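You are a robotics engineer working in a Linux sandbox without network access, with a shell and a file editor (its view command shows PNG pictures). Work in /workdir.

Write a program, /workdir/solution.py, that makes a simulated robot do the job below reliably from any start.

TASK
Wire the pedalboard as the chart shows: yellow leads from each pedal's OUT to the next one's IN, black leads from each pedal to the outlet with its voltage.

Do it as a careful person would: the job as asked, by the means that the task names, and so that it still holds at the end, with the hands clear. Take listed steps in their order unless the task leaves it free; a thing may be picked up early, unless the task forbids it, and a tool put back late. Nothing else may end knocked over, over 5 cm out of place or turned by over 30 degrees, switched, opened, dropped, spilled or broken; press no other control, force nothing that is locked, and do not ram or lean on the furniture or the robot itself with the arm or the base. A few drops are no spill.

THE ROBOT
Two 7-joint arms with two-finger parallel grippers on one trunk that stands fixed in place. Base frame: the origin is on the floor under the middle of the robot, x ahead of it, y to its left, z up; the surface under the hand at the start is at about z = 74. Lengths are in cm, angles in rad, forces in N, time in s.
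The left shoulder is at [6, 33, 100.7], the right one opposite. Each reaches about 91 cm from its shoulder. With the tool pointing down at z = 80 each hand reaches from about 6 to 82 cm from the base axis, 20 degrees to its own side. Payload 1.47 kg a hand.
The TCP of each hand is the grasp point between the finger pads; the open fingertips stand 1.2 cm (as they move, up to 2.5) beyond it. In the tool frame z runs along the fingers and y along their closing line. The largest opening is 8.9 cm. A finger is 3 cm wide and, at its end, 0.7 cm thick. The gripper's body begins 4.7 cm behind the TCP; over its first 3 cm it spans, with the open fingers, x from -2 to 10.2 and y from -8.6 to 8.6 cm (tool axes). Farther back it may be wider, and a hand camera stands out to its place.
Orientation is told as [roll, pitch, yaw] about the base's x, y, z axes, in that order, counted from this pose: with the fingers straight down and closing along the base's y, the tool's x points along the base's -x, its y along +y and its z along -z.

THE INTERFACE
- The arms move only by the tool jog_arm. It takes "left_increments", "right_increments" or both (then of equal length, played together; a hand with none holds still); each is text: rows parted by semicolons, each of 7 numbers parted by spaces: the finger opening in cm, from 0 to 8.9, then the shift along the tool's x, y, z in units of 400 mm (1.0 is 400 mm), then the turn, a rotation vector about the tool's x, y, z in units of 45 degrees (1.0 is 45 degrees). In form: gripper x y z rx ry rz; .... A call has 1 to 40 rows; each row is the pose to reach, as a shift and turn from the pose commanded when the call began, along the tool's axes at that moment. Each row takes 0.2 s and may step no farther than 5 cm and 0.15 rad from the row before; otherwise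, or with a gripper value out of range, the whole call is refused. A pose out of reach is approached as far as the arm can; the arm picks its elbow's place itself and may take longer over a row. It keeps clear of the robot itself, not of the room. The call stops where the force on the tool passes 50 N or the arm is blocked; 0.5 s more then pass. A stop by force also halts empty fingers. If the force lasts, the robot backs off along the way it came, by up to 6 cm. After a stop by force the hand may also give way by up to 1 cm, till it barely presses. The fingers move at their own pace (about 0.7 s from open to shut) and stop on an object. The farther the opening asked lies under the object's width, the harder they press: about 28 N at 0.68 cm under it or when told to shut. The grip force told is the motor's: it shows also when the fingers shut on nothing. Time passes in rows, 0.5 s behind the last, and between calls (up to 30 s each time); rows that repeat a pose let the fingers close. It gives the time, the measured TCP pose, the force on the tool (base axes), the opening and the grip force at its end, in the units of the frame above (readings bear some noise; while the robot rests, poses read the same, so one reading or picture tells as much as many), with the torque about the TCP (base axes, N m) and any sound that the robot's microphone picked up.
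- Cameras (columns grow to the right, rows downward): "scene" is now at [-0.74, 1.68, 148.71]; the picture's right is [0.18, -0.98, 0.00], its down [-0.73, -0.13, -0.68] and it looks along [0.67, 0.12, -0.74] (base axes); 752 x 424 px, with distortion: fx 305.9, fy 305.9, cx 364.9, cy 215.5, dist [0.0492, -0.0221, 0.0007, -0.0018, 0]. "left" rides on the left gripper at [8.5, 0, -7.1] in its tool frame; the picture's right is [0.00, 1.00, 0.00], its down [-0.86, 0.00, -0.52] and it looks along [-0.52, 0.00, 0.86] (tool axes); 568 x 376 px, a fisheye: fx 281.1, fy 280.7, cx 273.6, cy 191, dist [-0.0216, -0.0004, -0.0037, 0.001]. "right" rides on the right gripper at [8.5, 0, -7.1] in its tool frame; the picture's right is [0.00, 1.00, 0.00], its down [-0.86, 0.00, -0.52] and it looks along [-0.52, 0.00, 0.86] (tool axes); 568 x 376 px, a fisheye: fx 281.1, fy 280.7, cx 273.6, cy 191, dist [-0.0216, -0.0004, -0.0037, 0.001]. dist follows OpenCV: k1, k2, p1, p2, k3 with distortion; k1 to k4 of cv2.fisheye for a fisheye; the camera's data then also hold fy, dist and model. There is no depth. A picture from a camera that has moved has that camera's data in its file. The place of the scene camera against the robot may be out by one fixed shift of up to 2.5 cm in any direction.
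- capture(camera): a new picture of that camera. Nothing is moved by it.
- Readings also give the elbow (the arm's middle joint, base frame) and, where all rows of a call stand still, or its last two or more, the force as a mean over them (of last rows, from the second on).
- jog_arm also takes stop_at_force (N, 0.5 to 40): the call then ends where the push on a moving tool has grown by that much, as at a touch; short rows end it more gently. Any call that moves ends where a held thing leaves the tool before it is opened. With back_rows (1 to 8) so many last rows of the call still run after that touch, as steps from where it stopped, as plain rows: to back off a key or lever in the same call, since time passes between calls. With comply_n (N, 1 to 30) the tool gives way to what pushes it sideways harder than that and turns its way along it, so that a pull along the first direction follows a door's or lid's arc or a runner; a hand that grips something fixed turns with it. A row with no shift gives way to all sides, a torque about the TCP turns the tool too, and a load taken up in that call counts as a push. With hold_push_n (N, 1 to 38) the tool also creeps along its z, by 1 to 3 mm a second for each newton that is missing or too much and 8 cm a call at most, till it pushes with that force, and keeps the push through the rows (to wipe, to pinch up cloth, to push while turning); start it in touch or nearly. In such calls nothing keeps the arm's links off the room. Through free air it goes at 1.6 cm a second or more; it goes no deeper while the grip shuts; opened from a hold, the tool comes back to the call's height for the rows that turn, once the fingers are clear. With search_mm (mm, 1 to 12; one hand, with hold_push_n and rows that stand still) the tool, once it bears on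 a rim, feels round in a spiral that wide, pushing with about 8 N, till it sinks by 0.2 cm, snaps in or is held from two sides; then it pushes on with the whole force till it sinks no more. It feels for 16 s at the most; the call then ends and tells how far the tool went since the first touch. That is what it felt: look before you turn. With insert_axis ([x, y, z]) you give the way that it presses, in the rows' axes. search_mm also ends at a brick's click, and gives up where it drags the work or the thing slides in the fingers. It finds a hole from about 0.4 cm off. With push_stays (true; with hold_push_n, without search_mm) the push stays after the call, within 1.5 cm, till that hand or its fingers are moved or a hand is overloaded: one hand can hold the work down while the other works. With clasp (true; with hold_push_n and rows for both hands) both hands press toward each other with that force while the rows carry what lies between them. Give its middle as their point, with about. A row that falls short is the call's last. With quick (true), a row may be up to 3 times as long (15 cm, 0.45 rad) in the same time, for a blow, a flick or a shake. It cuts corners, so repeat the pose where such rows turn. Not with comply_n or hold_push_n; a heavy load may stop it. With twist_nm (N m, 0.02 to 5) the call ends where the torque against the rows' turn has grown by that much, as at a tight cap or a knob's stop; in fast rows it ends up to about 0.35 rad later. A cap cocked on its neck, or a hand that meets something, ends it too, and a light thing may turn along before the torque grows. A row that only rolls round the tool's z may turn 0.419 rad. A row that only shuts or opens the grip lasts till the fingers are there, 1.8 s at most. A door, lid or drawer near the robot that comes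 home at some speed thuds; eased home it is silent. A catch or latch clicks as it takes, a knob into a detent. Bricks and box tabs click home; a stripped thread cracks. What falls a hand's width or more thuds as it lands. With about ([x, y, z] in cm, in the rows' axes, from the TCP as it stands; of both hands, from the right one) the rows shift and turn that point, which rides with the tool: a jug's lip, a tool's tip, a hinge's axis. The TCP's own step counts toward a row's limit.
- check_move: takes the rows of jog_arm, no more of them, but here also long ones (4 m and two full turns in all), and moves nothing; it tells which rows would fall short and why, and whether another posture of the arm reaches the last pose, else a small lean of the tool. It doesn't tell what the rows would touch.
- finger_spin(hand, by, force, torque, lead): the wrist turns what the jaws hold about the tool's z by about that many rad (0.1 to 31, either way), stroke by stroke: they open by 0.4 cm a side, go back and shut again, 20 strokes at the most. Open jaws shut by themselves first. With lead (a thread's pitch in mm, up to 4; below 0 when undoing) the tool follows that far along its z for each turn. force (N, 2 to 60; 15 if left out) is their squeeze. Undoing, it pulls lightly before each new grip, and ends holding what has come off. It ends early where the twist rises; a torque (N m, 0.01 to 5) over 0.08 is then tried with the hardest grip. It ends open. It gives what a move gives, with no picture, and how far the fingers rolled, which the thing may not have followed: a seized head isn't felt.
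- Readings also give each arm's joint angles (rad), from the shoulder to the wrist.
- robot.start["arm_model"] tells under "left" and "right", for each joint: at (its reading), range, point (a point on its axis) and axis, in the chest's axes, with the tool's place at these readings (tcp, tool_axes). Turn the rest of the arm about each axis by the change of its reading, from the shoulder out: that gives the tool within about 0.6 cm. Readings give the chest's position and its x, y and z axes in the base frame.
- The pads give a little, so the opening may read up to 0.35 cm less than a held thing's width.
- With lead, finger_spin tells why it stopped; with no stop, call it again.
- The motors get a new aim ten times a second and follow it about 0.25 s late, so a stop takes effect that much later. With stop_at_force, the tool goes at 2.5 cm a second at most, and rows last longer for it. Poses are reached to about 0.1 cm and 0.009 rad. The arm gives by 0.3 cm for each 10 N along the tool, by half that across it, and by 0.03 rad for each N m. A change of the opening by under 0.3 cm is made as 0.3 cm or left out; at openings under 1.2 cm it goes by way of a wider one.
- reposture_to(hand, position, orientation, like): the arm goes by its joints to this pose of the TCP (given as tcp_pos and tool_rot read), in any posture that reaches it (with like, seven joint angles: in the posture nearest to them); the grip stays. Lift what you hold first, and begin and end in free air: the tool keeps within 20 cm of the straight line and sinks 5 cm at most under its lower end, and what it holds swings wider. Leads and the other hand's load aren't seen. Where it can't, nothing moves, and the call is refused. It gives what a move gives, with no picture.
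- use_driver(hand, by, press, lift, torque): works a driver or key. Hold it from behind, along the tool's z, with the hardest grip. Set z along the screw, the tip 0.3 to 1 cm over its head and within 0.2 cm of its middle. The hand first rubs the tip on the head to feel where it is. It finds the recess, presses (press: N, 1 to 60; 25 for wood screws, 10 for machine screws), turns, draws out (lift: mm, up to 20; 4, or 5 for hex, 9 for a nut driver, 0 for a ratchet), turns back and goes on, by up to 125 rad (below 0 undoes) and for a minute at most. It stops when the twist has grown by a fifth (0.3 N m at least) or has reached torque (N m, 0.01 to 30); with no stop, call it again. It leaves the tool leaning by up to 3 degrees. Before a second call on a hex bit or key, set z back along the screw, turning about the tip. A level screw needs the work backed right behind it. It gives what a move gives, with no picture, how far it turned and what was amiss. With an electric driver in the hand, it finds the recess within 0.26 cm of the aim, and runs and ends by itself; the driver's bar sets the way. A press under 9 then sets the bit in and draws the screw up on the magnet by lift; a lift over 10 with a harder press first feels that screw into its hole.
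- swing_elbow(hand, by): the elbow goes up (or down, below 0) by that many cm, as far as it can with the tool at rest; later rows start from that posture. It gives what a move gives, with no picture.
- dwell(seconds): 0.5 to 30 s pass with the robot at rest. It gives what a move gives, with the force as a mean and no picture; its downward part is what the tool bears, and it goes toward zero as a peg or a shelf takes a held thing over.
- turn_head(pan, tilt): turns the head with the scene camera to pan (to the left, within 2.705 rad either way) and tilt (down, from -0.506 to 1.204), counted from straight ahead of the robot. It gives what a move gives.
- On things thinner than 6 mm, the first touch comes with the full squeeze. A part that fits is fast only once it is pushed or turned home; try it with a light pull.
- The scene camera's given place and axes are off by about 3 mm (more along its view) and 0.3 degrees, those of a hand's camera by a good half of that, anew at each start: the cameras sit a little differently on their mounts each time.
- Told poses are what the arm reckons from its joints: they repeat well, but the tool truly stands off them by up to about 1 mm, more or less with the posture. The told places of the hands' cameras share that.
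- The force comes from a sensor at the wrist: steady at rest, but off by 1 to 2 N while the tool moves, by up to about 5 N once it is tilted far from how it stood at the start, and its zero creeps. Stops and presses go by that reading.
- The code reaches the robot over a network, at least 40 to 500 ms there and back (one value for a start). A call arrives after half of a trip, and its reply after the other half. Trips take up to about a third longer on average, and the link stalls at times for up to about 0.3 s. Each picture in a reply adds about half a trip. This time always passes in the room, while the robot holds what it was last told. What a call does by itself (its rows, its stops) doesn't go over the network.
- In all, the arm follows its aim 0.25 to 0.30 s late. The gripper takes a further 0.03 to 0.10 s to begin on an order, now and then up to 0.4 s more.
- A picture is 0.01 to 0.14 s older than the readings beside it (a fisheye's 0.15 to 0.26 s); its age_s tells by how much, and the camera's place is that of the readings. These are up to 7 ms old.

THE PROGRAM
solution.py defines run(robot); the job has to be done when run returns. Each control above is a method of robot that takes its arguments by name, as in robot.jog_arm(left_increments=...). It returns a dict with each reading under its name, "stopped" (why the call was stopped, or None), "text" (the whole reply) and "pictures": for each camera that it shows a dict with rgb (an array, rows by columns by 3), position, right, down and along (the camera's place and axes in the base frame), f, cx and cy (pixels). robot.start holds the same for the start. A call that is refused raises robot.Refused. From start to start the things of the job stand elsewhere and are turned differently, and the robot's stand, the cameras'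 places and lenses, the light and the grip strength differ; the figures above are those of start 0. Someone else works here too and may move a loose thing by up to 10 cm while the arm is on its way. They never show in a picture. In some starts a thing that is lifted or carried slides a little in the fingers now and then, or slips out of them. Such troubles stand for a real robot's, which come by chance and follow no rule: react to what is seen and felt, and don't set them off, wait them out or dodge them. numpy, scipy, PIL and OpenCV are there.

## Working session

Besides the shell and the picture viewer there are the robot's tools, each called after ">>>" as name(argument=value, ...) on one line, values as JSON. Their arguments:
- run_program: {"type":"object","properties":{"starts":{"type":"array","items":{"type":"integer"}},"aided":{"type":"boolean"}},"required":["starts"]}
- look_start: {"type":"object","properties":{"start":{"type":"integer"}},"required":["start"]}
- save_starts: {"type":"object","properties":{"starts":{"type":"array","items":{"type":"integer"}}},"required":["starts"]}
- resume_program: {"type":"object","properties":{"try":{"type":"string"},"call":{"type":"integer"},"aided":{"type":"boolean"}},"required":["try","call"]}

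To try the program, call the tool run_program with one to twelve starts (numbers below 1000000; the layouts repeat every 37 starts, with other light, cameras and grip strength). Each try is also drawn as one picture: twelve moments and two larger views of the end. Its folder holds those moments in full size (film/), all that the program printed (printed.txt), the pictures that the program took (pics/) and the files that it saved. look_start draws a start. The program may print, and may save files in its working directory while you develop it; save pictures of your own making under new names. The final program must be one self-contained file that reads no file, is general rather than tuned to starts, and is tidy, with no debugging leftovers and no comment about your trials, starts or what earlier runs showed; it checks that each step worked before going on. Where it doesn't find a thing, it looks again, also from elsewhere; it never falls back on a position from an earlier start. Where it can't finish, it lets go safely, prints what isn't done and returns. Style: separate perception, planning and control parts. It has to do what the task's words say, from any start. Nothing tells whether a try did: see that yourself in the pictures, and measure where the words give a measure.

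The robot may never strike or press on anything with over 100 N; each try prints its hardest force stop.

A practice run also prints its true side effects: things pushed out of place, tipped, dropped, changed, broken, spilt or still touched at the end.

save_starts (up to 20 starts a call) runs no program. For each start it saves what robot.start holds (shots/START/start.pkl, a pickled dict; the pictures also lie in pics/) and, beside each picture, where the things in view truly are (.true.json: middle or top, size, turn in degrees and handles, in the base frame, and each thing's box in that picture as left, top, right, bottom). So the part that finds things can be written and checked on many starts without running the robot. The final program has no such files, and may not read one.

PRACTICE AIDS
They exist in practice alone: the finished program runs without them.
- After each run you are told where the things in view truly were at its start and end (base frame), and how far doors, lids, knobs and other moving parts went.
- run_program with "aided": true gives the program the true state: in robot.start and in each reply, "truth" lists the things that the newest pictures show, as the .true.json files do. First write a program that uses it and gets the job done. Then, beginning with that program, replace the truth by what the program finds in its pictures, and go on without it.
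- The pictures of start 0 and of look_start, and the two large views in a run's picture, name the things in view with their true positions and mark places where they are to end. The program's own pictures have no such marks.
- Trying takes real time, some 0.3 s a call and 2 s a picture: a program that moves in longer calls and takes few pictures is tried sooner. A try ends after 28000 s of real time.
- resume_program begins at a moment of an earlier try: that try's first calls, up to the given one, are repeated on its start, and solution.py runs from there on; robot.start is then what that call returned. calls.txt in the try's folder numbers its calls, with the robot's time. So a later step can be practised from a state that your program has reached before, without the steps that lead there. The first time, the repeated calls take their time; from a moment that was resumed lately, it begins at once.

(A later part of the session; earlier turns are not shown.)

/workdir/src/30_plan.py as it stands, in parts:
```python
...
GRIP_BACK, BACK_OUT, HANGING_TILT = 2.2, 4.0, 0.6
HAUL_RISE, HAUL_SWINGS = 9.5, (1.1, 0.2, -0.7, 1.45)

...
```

View /workdir/v/a.png

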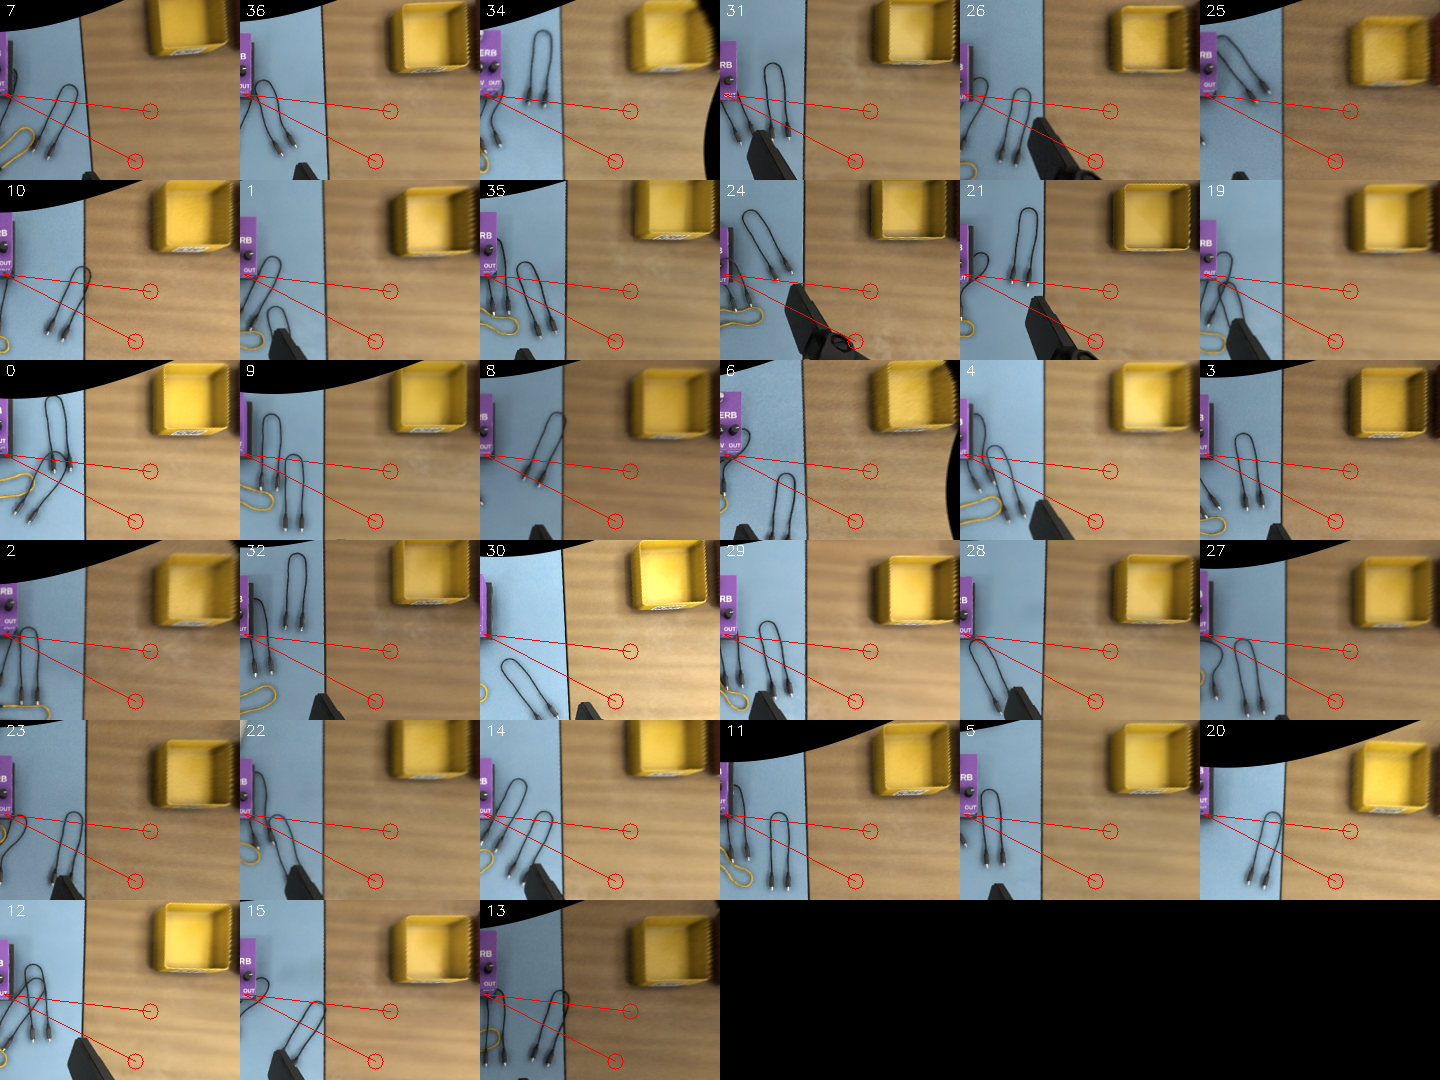

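```bash
cd /workdir && sed -i 's/HAUL_RISE, HAUL_SWINGS = 9.5, (1.1, 0.2, -0.7, 1.45)/HAUL_RISE, HAUL_SWINGS = 9.5, (1.45, 0.3, -0.7, 1.55)/' src/30_plan.py && python dev/hl.py 035_start130 | sed -E 's/RUNIN \[[^g]*//' | cut -c1-150 | sed -n 8,24p; python -m dev.t_f -34,16,-52,-2 035s130:1 37 41 53 54 55 56 57
```

```text
== DELAY OUT, REVERB IN
 a0 #19c147 F2(-11,-18) r H0.00 g1.40:2.30 g1.40:2.34 SNAP
 a1 #23c179 M(-8,-9)h1.0 2/23  r H0.00 g1.40:2.53 g1.40:2.60 SNAP
== FUZZ 9V, POWER 9V
 a0 #27c213 F4(-6,28) nograsp TUG(-7,28>-10,31)
 a1 #29c225 F4(-9,31) l H0.00 g1.20:2.21 hoist LANDING [-19. -4.] g1.20:2.18 SNAP
 a2 #33c264 M(-18,-5)h-2.0 4/21  r H0.00 g1.20:2.13 g1.20:2.12 SNAP
== REVERB 24V, POWER 24V
 a0 #37c297 F4(-8,-24) r H0.03 g1.20:2.22 hoist LANDING [-19. 4.] g1.20:2.27 SNAP
 a1 #41c337 M(-22,-15)h1.7 2/24  r H0.00 g1.20:2.09 g1.20:2.20 SNAP
== PHASER 18V, POWER 18V
 a0 #45c371 F2(2,41) l H0.00 g1.20:1.94 hoist LANDING [-19. 38.] g1.20:1.84 nosnap search SNAP
 a1 #49c417 M(-20,19)h1.6 2/23  l H0.00 g1.16:2.15 g1.20:2.16 SNAP
== DELAY 12V, POWER 12V
 a0 #53c450
 a1 #61c468
 a2 #69c488
```

View /workdir/v/a.png

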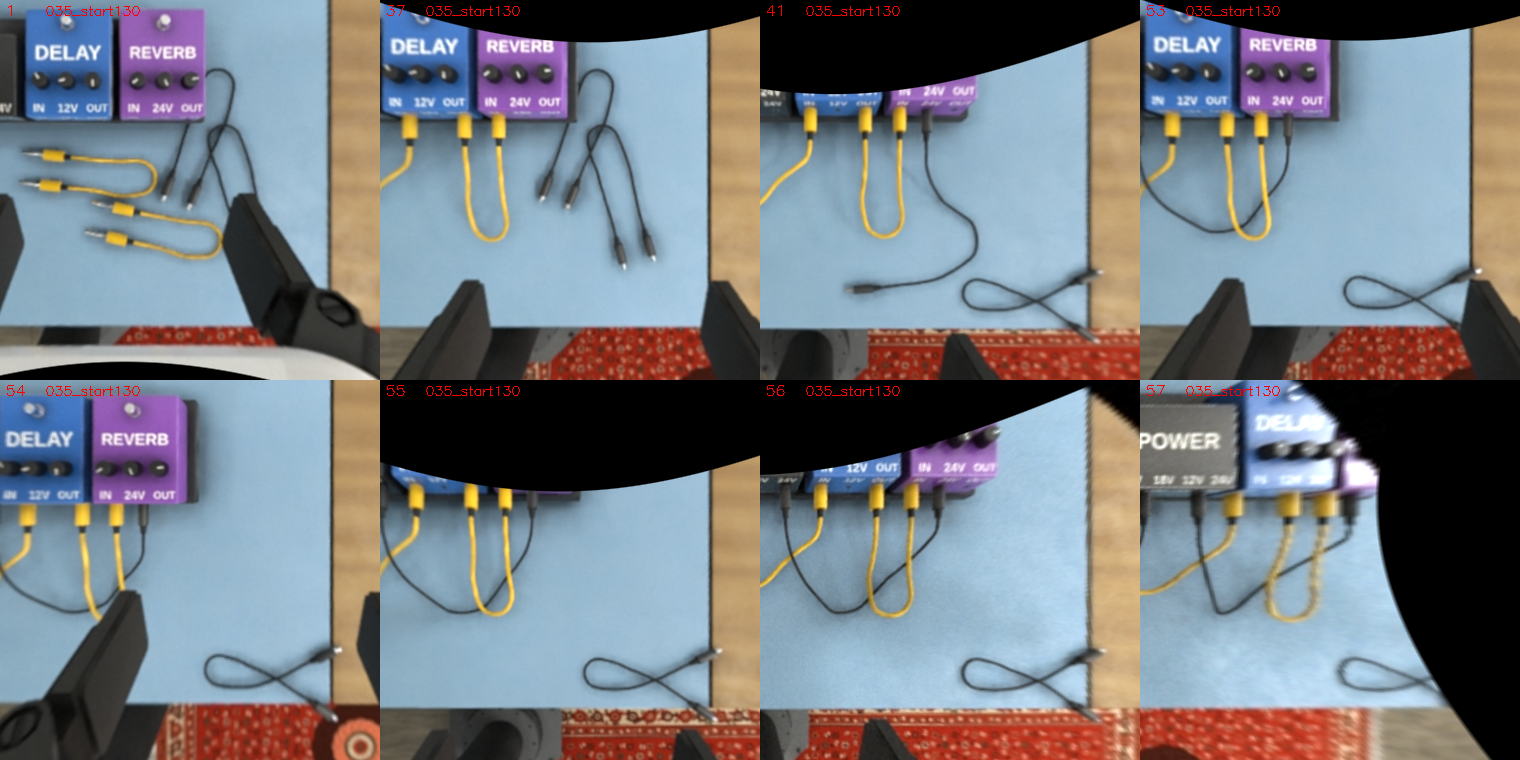

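```bash
cd /workdir && python -m dev.t_f -36,6,0,44 035s135:29 31 35 40 45 50 55 60 65 74 85 150; grep -E "^TUG|SHIFT" runs/035_start135/log.txt | cut -c1-160 | head -24
```

```text
TUG ('right', array([ -8.51, -18.29]), array([-12.82, -26.43]), np.float64(2.2729198770945693), np.float64(1.9276585096666286), np.float64(1.8028083051037018), 
  SHIFT [-0.27 -0.23  0.  ]
TUG ('left', array([-5.71, 25.94]), array([-10.,  23.]), np.float64(-2.918072063998605), np.float64(-2.918072063998605), np.float64(1.722626397965954), 0.0, 'PL
  SHIFT [-0.02 -0.04  0.  ]
TUG ('left', array([-21.35,  17.13]), array([-20.58,  17.53]), np.float64(-3.083724264343854), np.float64(-1.61728652244293), np.float64(3.389248418043566), 0.0
  SHIFT [ 0.01 -0.15  0.  ]
TUG ('left', array([-19.84,  19.33]), array([-20.21,  25.43]), np.float64(0.29031974937081806), np.float64(-1.1251036733805284), np.float64(3.9818936685641684),
  SHIFT [ 0.2  -0.67 -0.  ]
TUG ('left', array([-21.48,  25.39]), array([-16.84,  14.64]), np.float64(-0.2886098849246519), np.float64(1.927477188357554), np.float64(4.010423978867327), 0.
  SHIFT [0.1  0.34 0.  ]
TUG ('left', array([-17.24,  17.87]), array([-19.18,  20.93]), np.float64(-3.004868117599877), np.float64(-2.385231393320435), np.float64(4.048867095945244), 0.
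  SHIFT [ 0.05 -0.4   0.  ]
TUG ('left', array([-22.66,  18.03]), array([-14.14,   9.69]), np.float64(-2.4835401516389526), np.float64(-1.5631813156311054), np.float64(4.945596529935049), 
  SHIFT [ 0.28 -0.36  0.  ]
TUG ('left', array([-22.  ,  11.22]), array([-19.59,  30.87]), np.float64(0.20009377825020502), np.float64(-1.9122471660299718), np.float64(2.9751143719186954),
  SHIFT [-0.  0.  0.]
TUG ('left', array([-13.04,  22.43]), array([-14.88,  22.4 ]), np.float64(-0.24128551533984233), np.float64(0.007615011163790708), np.float64(5.007127673954), 0
  SHIFT [0.19 0.78 0.  ]
  SHIFT [-0.04 -0.15 -0.  ]
TUG ('left', array([-18.53,  24.73]), array([-11.75,  13.05]), np.float64(-0.46652409493347236), np.float64(1.9245003067117423), np.float64(6.330611615061298), 
  SHIFT [0.31 0.63 0.  ]
TUG ('left', array([-13.29,  16.97]), array([-13.89,  18.13]), np.float64(-2.507012726788701), np.float64(-1.8960254259038458), np.float64(5.775132814426203), 0
  SHIFT [-1.04  1.41 -0.  ]
  SHIFT [ 0.21 -0.28  0.  ]
```

View /workdir/v/a.png

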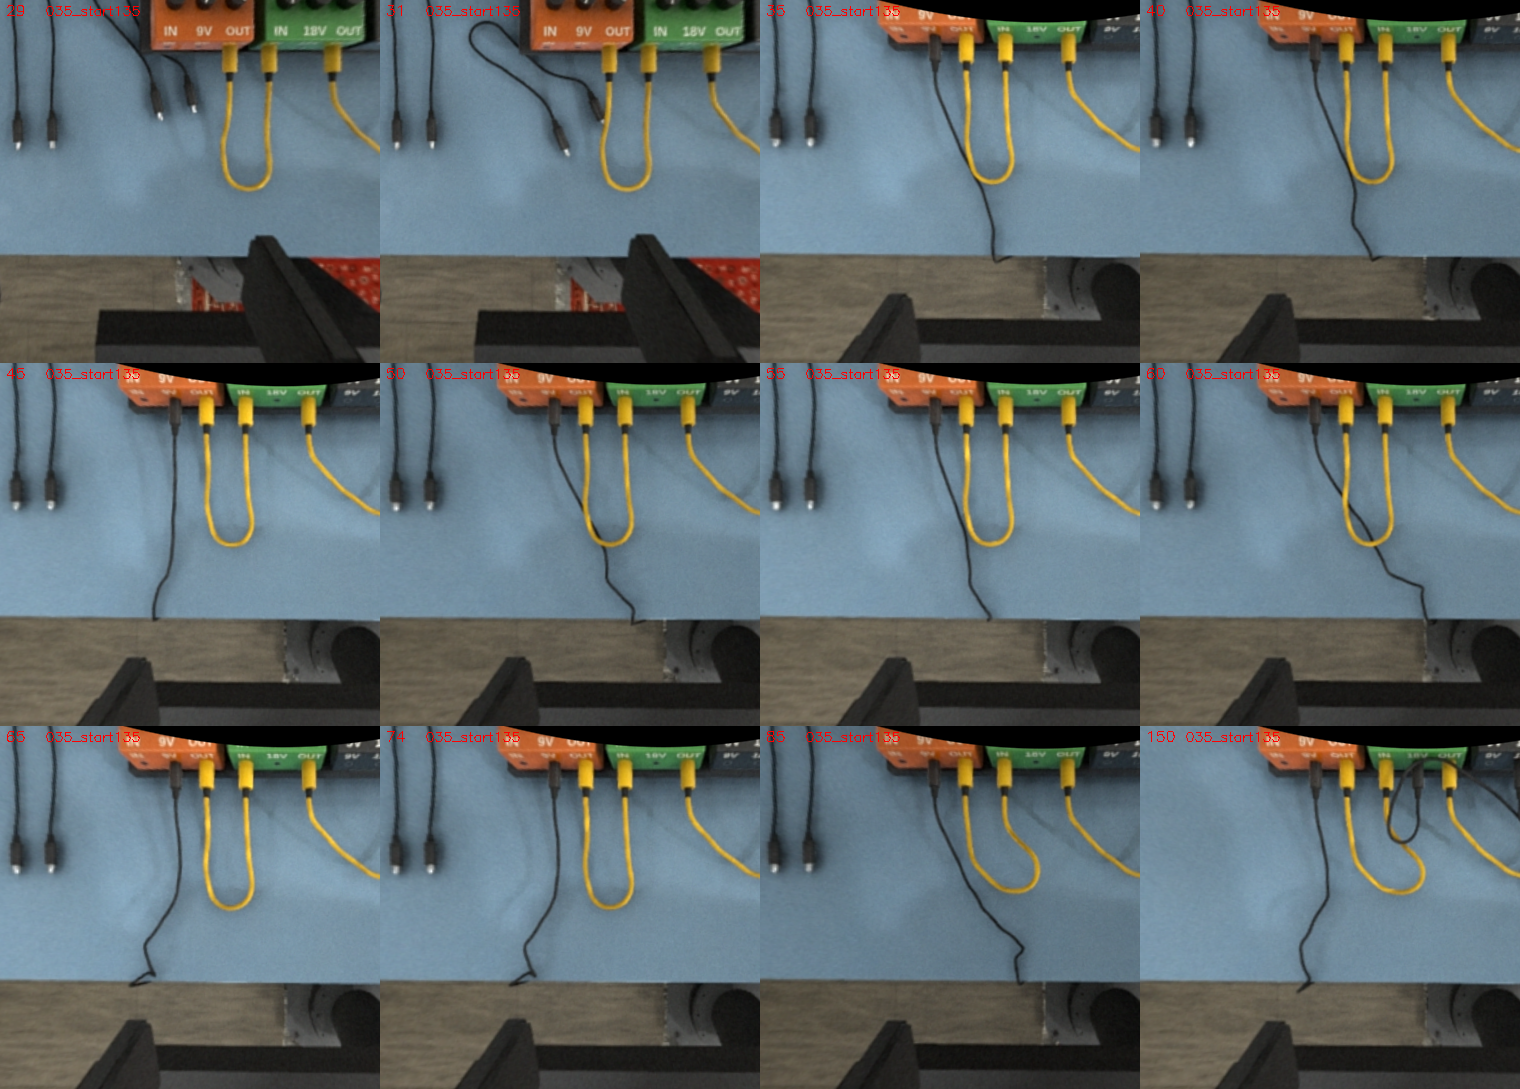

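```bash
cd /workdir && for r in $(ls runs | grep -E '^0(2[2-9]|3[0-5])'); do [ $r = 031_start35 ] && continue; [ $r = 035_start136 ] && continue; python dev/hl.py $r 2>/dev/null | sed -E 's/RUNIN \[[^g]*//' | awk -v r=$r '/^==/{h=$0} p{print "      ->", $0; p=0} /M[-(].*M[-(].*M[-(].*M[-(].*nograsp TUG/{print r, h, $0; p=1}' | cut -c1-190; done | grep -v "^035_start135" | head -90; grep -h -B1 -A8 "^TUG" runs/035_start135/log.txt | grep -c "stopped"
```

```text
026_start49 == DELAY 12V, POWER 12V  a1 #58c471 M(-9,9)h0.4 110/-10 M- M- M-  nograsp TUG(-25,-12>-14,-26)
      ->  a2 #64c494 M- M- M- M-  nograsp TUG(-21,-28>-14,-32)
026_start49 == DELAY 12V, POWER 12V  a2 #64c494 M- M- M- M-  nograsp TUG(-21,-28>-14,-32)
      ->  a3 #69c514 M(-14,-38)h-1.6 3/22  r H0.00 g1.20:2.10 g1.20:2.12 SNAP END
026_start51 == DELAY OUT, REVERB IN  a8 #43c276 M(-1,-19)h-3.1 20/-5 M(-2,-19)h3.1 24/-8 M(-1,-19)h3.1 19/-2 M-  nograsp TUG(-8,-20>-13,-25)
      ->  a9 #48c296 M(-6,-28)h-1.0 2/23  r H0.00 g1.40:2.30 g1.40:2.23 SNAP
027_start79 == PHASER OUT, DELAY IN  a1 #7c46 M(-1,6)h3.1 20/-5 M(-16,31)h1.8 882/-33 M(-20,31)h1.7 650/-36 M(-20,30)h1.7 828/-33  nograsp TUG(-8,5>-13,-1)
      ->  a2 #12c66 M(-9,-4)h-1.1 2/23  r H0.00 g1.39:2.34 g1.39:2.28 SNAP
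027_start85 == FUZZ 9V, POWER 9V  a1 #31c252 M(-3,38)h2.5 205/-18 M(-1,41)h2.5 398/-10 M(-3,38)h2.5 277/-10 M(-3,38)h2.5 74/-10  nograsp TUG(-10,7>-20,14)
      ->  a2 #36c270 M(-11,8)h-0.4 2/23  l H0.00 g1.20:2.19 g1.20:2.17 SNAP
028_start31 == DELAY OUT, REVERB IN  a1 #15c112 M(-12,-7)h1.5 2/1 M(-12,-7)h1.4 2/-2 M(-12,-7)h1.5 2/1 M(-12,-7)h1.5 3/-1  nograsp TUG(-14,-15>-12,-6)
      ->  a2 #20c130 M(-8,-6)h1.1 2/2 M(-8,-5)h1.1 2/2 M(-8,-6)h1.2 2/3 M(-8,-5)h1.1 4/-0  nograsp TUG(-10,-10>-16,-9)
028_start31 == DELAY OUT, REVERB IN  a2 #20c130 M(-8,-6)h1.1 2/2 M(-8,-5)h1.1 2/2 M(-8,-6)h1.2 2/3 M(-8,-5)h1.1 4/-0  nograsp TUG(-10,-10>-16,-9)
      ->  a3 #25c148 M(-16,-4)h1.8 2/2  r H0.00 g1.41:2.49 g1.41:2.41 nosnap search SNAP
028_start34 == FUZZ 9V, POWER 9V  a2 #46c328 M(-20,38)h3.1 9/-17 M(-20,38)h3.1 8/-16 M(-20,35)h3.0 14/-22 M(-20,38)h3.1 11/-19  nograsp TUG(-13,31>-16,16)
      ->  a3 #51c346 M(-14,25)h0.4 5/20  l H0.00 g1.20:2.11 g1.15:2.06 SNAP
028_start34 == REVERB 24V, POWER 24V  a1 #59c417 M(0,-41)h3.0 530/-10 M(1,-37)h3.1 338/-28 M- M(0,-40)h3.1 312/-12  nograsp TUG(-14,-4>-22,-10)
      ->  a2 #64c435 M(-0,-40)h3.0 508/-10 M(0,-41)h3.0 537/-29 M(-0,-41)h3.1 717/-20 M(0,-40)h3.1 105/-16  nograsp TUG(-20,-9>-19,-7)
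028_start34 == REVERB 24V, POWER 24V  a2 #64c435 M(-0,-40)h3.0 508/-10 M(0,-41)h3.0 537/-29 M(-0,-41)h3.1 717/-20 M(0,-40)h3.1 105/-16  nograsp TUG(-20,-9>-19,-7)
      ->  a3 #69c453 M(-0,-40)h3.0 513/-10 M(1,-37)h3.1 333/-29 M- M(0,-40)h3.1 104/-13  nograsp TUG(-18,-7>-15,-10)
028_start34 == REVERB 24V, POWER 24V  a3 #69c453 M(-0,-40)h3.0 513/-10 M(1,-37)h3.1 333/-29 M- M(0,-40)h3.1 104/-13  nograsp TUG(-18,-7>-15,-10)
      ->  a4 #74c471 M(-12,-5)h1.4 2/13  r H0.00 g1.15:2.20 g1.15:2.16 nosnap SNAP
029_start23 == DELAY OUT, REVERB IN  a1 #23c188 M- M- M- M-  nograsp TUG(-7,-19>-12,-27)
      ->  a2 #28c210 M(-9,-29)h-1.0 2/20  r H0.07 g1.40:2.40 g1.36:2.37 nosnap search SNAP
029_start25 == FUZZ 9V, POWER 9V  a1 #33c262 M(-22,35)h2.8 400/-33 M(-21,39)h2.8 343/-33 M(-5,4)h-3.1 14/5 M(-21,39)h2.8 651/-33  nograsp TUG(-11,6>-19,13)
      ->  a2 #38c280 M(-12,7)h-0.4 2/23  l H0.00 g1.18:2.19 g1.18:2.20 SNAP
029_start25 == DELAY 12V, POWER 12V  a2 #68c510 M- M- M- M-  nograsp TUG(-18,-7>-15,-24)
      ->  a3 #73c531 M(-12,-17)h1.5 4/15  r Hnone
029_start27 == DELAY OUT, REVERB IN  a1 #15c115 M(-21,-4)h1.8 3/-10 M(-18,-3)h1.8 4/8 M(-21,-4)h1.8 2/-10 M(-18,-3)h1.8 4/-12  nograsp TUG(-17,-7>-16,-5)
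      ->  a2 #20c137 M(-17,-1)h1.9 4/-2 M(-1,-19)h3.0 20/-5 M(-17,-1)h1.9 3/-1 M(-17,-1)h1.9 5/-3  nograsp TUG(-16,-4>-12,0)
029_start27 == DELAY OUT, REVERB IN  a2 #20c137 M(-17,-1)h1.9 4/-2 M(-1,-19)h3.0 20/-5 M(-17,-1)h1.9 3/-1 M(-17,-1)h1.9 5/-3  nograsp TUG(-16,-4>-12,0)
      ->  a3 #25c159 M(-22,-2)h2.3 6/-4 M(-22,-2)h2.3 2/-1 M(-22,-2)h2.3 8/-6 M(-22,-2)h2.3 6/-4  nograsp TUG(-20,-5>-19,-24)
029_start27 == DELAY OUT, REVERB IN  a3 #25c159 M(-22,-2)h2.3 6/-4 M(-22,-2)h2.3 2/-1 M(-22,-2)h2.3 8/-6 M(-22,-2)h2.3 6/-4  nograsp TUG(-20,-5>-19,-24)
      ->  a4 #30c182 M(-22,-26)h-2.4 3/-2 M(-22,-26)h-2.4 4/20  r H0.00 g1.40:2.11 g1.40:2.00 SNAP
029_start28 == FUZZ OUT, PHASER IN  a4 #13c73 M(-8,4)h1.2 280/-32 M(-1,14)h2.0 19/-4 M(-8,4)h1.3 250/-33 M(-8,4)h1.2 296/-31  nograsp TUG(-10,15>-18,12)
      ->  a5 #18c93 M(-12,7)h-1.2 2/23  l H0.00 g1.40:2.23 g1.40:2.24 SNAP
029_start29 == DELAY OUT, REVERB IN  a1 #31c219 M(-2,-13)h-2.7 20/-5 M(-2,-13)h-2.9 19/-2 M(-2,-13)h-2.6 23/-8 M-  nograsp TUG(-10,-12>-17,-12)
      ->  a2 #36c239 M(-8,-4)h1.5 3/20  r H0.14 
029_start30 == FUZZ 9V, POWER 9V  a1 #40c297 M(-22,31)h3.1 9/-2 M(-22,31)h-3.1 7/2 M(-22,30)h3.1 14/-2 M(-22,31)h3.1 9/1  nograsp TUG(-17,30>-19,7)
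      ->  a2 #45c316 M(-18,4)h-1.7 5/5 M(-18,4)h-1.8 6/7 M(-18,4)h-1.8 5/4 M(-18,4)h-1.7 6/2  nograsp TUG(-17,8>-22,10)
029_start30 == FUZZ 9V, POWER 9V  a2 #45c316 M(-18,4)h-1.7 5/5 M(-18,4)h-1.8 6/7 M(-18,4)h-1.8 5/4 M(-18,4)h-1.7 6/2  nograsp TUG(-17,8>-22,10)
      ->  a3 #50c334 M(-21,6)h-1.9 5/6 M(-21,6)h-1.9 6/-0 M(-21,6)h-1.9 5/4 M(-21,6)h-1.9 6/3  nograsp TUG(-20,10>-15,10)
029_start30 == FUZZ 9V, POWER 9V  a3 #50c334 M(-21,6)h-1.9 5/6 M(-21,6)h-1.9 6/-0 M(-21,6)h-1.9 5/4 M(-21,6)h-1.9 6/3  nograsp TUG(-20,10>-15,10)
      ->  a4 #55c352 M(-11,7)h-1.2 6/5 M(-11,7)h-1.2 8/5 M(-11,7)h-1.1 6/4 M(-11,7)h-1.2 7/2  nograsp TUG(-15,14>-19,13)
029_start30 == FUZZ 9V, POWER 9V  a4 #55c352 M(-11,7)h-1.2 6/5 M(-11,7)h-1.2 8/5 M(-11,7)h-1.1 6/4 M(-11,7)h-1.2 7/2  nograsp TUG(-15,14>-19,13)
      ->  a5 #60c370 M(-17,7)h-1.6 6/6 M(-17,7)h-1.7 8/5 M(-17,7)h-1.6 6/4 M(-16,7)h-1.6 7/2  nograsp TUG(-17,18>-22,16)
029_start30 == FUZZ 9V, POWER 9V  a5 #60c370 M(-17,7)h-1.6 6/6 M(-17,7)h-1.7 8/5 M(-17,7)h-1.6 6/4 M(-16,7)h-1.6 7/2  nograsp TUG(-17,18>-22,16)
      ->  a6 #65c388 M(-13,28)h2.5 13/-15 M(-13,28)h2.6 28/-26 M(-18,6)h-1.7 5/1 M(-13,28)h2.5 17/-12  nograsp TUG(-17,11>-25,33)
029_start30 == FUZZ 9V, POWER 9V  a6 #65c388 M(-13,28)h2.5 13/-15 M(-13,28)h2.6 28/-26 M(-18,6)h-1.7 5/1 M(-13,28)h2.5 17/-12  nograsp TUG(-17,11>-25,33)
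      ->  a7 #70c407 M(-25,38)h2.1 3/-4 M(-25,38)h2.0 3/1 M(-12,29)h2.7 28/-10 M(-25,38)h2.2 4/1  nograsp TUG(-23,35>-15,34)
029_start30 == FUZZ 9V, POWER 9V  a7 #70c407 M(-25,38)h2.1 3/-4 M(-25,38)h2.0 3/1 M(-12,29)h2.7 28/-10 M(-25,38)h2.2 4/1  nograsp TUG(-23,35>-15,34)
      ->  a8 #75c426 ANEW FUZZ 9V True POP@436 g1.19:2.47 hoist LANDING [-19.01 -3.94] g1.19:2.32 SNAP
029_start30 == FUZZ 9V, POWER 9V  a9 #78c471 M(-12,29)h2.7 30/-10 M(-12,29)h2.7 31/-10 M(-16,3)h-2.1 303/-12 M(-16,3)h-2.1 386/-10  nograsp TUG(-10,26>-14,22)
      ->  a10 #83c489 M(-12,29)h2.7 31/-10 M(-16,3)h-2.2 279/-9 M(-16,3)h-2.1 325/-13 M(-16,3)h-2.1 406/-10  nograsp TUG(-10,26>-14,22)
029_start30 == FUZZ 9V, POWER 9V  a10 #83c489 M(-12,29)h2.7 31/-10 M(-16,3)h-2.2 279/-9 M(-16,3)h-2.1 325/-13 M(-16,3)h-2.1 406/-10  nograsp TUG(-10,26>-14,22)
      ->  a11 #88c507 M(-12,29)h2.7 30/-10 M(-11,29)h2.7 33/-10 M(-13,28)h2.5 12/-14 M(-16,3)h-2.1 403/-9  nograsp TUG(-10,26>-14,22)
029_start30 == FUZZ 9V, POWER 9V  a11 #88c507 M(-12,29)h2.7 30/-10 M(-11,29)h2.7 33/-10 M(-13,28)h2.5 12/-14 M(-16,3)h-2.1 403/-9  nograsp TUG(-10,26>-14,22)
      ->  a12 #93c525 M(-12,29)h2.6 23/-8 M(-16,3)h-2.2 311/-8 M(-16,3)h-2.1 323/-12 M(-16,3)h-2.1 369/-10  nograsp TUG(-10,26>-14,22)
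029_start30 == FUZZ 9V, POWER 9V  a12 #93c525 M(-12,29)h2.6 23/-8 M(-16,3)h-2.2 311/-8 M(-16,3)h-2.1 323/-12 M(-16,3)h-2.1 369/-10  nograsp TUG(-10,26>-14,22)
      ->  a13 #98c543 M(-16,3)h-2.2 324/-9 M(-12,29)h2.6 30/-10 M(-16,3)h-2.1 306/-14 M(-16,3)h-2.1 383/-11  nograsp TUG(-13,28>-15,18)
029_start30 == FUZZ 9V, POWER 9V  a13 #98c543 M(-16,3)h-2.2 324/-9 M(-12,29)h2.6 30/-10 M(-16,3)h-2.1 306/-14 M(-16,3)h-2.1 383/-11  nograsp TUG(-13,28>-15,18)
      ->  a14 #103c561 M(-12,29)h2.6 28/-10 M(-12,29)h2.6 30/-10 M(-16,3)h-2.1 331/-12 M(-16,3)h-2.1 382/-10  nograsp TUG(-10,26>-14,22)
029_start30 == FUZZ 9V, POWER 9V  a14 #103c561 M(-12,29)h2.6 28/-10 M(-12,29)h2.6 30/-10 M(-16,3)h-2.1 331/-12 M(-16,3)h-2.1 382/-10  nograsp TUG(-10,26>-14,22)
      ->  a15 #108c579 M(-16,3)h-2.2 398/-8 M(-16,3)h-2.2 286/-8 M(-16,3)h-2.1 304/-13 M(-16,3)h-2.1 383/-9  nograsp TUG(-11,29>-18,23)
029_start30 == FUZZ 9V, POWER 9V  a15 #108c579 M(-16,3)h-2.2 398/-8 M(-16,3)h-2.2 286/-8 M(-16,3)h-2.1 304/-13 M(-16,3)h-2.1 383/-9  nograsp TUG(-11,29>-18,23)
      -> == REVERB 24V, POWER 24V
029_start32 == FUZZ OUT, PHASER IN  a1 #7c52 M(-1,15)h2.9 19/-4 M(-13,1)h1.3 587/-23 M(-17,2)h1.3 412/-33 M(-17,2)h1.2 500/-31  nograsp TUG(-12,15>-16,13)
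      ->  a2 #12c70 M(-8,7)h-1.1 2/23  l H0.00 g1.40:2.25 g1.36:2.18 SNAP
029_start32 == DELAY OUT, REVERB IN  a1 #28c199 M- M(-1,-20)h1.9 20/4 M- M-  nograsp TUG(-9,-16>-16,-11)
      ->  a2 #33c221 M(-11,-6)h1.2 2/23  r H0.00 g1.36:2.04 g1.40:2.22 SNAP
035_start132 == FUZZ 9V, POWER 9V  a3 #48c389 M- M- M- M-  nograsp TUG(-20,7>-19,7)
      ->  a4 #53c407 M(-22,0)h-2.0 4/21  l H0.00 g1.20:2.17 g1.20:2.14 SNAP
      ->  a3 #40c298 M- M- M- M-  nograsp TUG(-20,19>-20,25)
      ->  a4 #45c316 M- M- M- M-  nograsp TUG(-21,25>-17,15)
      ->  a5 #50c334 M- M- M- M-  nograsp TUG(-17,18>-19,21)
      ->  a6 #55c352 M- M- M- M-  nograsp TUG(-23,18>-14,10)
      ->  a7 #60c370 M- M- M- M-  nograsp TUG(-22,11>-20,31)
      ->  a8 #65c389 M- M- M- M-  nograsp TUG(-13,22>-15,22)
      ->  a9 #71c410 ANEW FUZZ 9V True STOP@420[ the held thing left the tool;] g0.00:NO nosnap
      ->  a11 #79c466 M- M- M- M-  nograsp TUG(-13,17>-14,18)
      ->  a12 #85c486 M- M- M- M-  nograsp TUG(-22,14>-20,30)
      ->  a13 #90c504 M- M- M- M-  nograsp TUG(-20,22>-20,25)
      ->  a14 #96c524 M- M- M- M-  nograsp TUG(-22,29>-19,11)
      ->  a15 #101c543 M- M- M- M-  nograsp TUG(-19,13>-20,18)
      -> == REVERB 24V, POWER 24V
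      ->  a1 #150c853 M- M- M- M-  nograsp TUG(-22,24>-15,30)
      ->  a2 #155c871 M(-20,34)h-2.9 4/21  l H0.00 g1.22:1.98 g1.22:1.98 SNAP END
19
```

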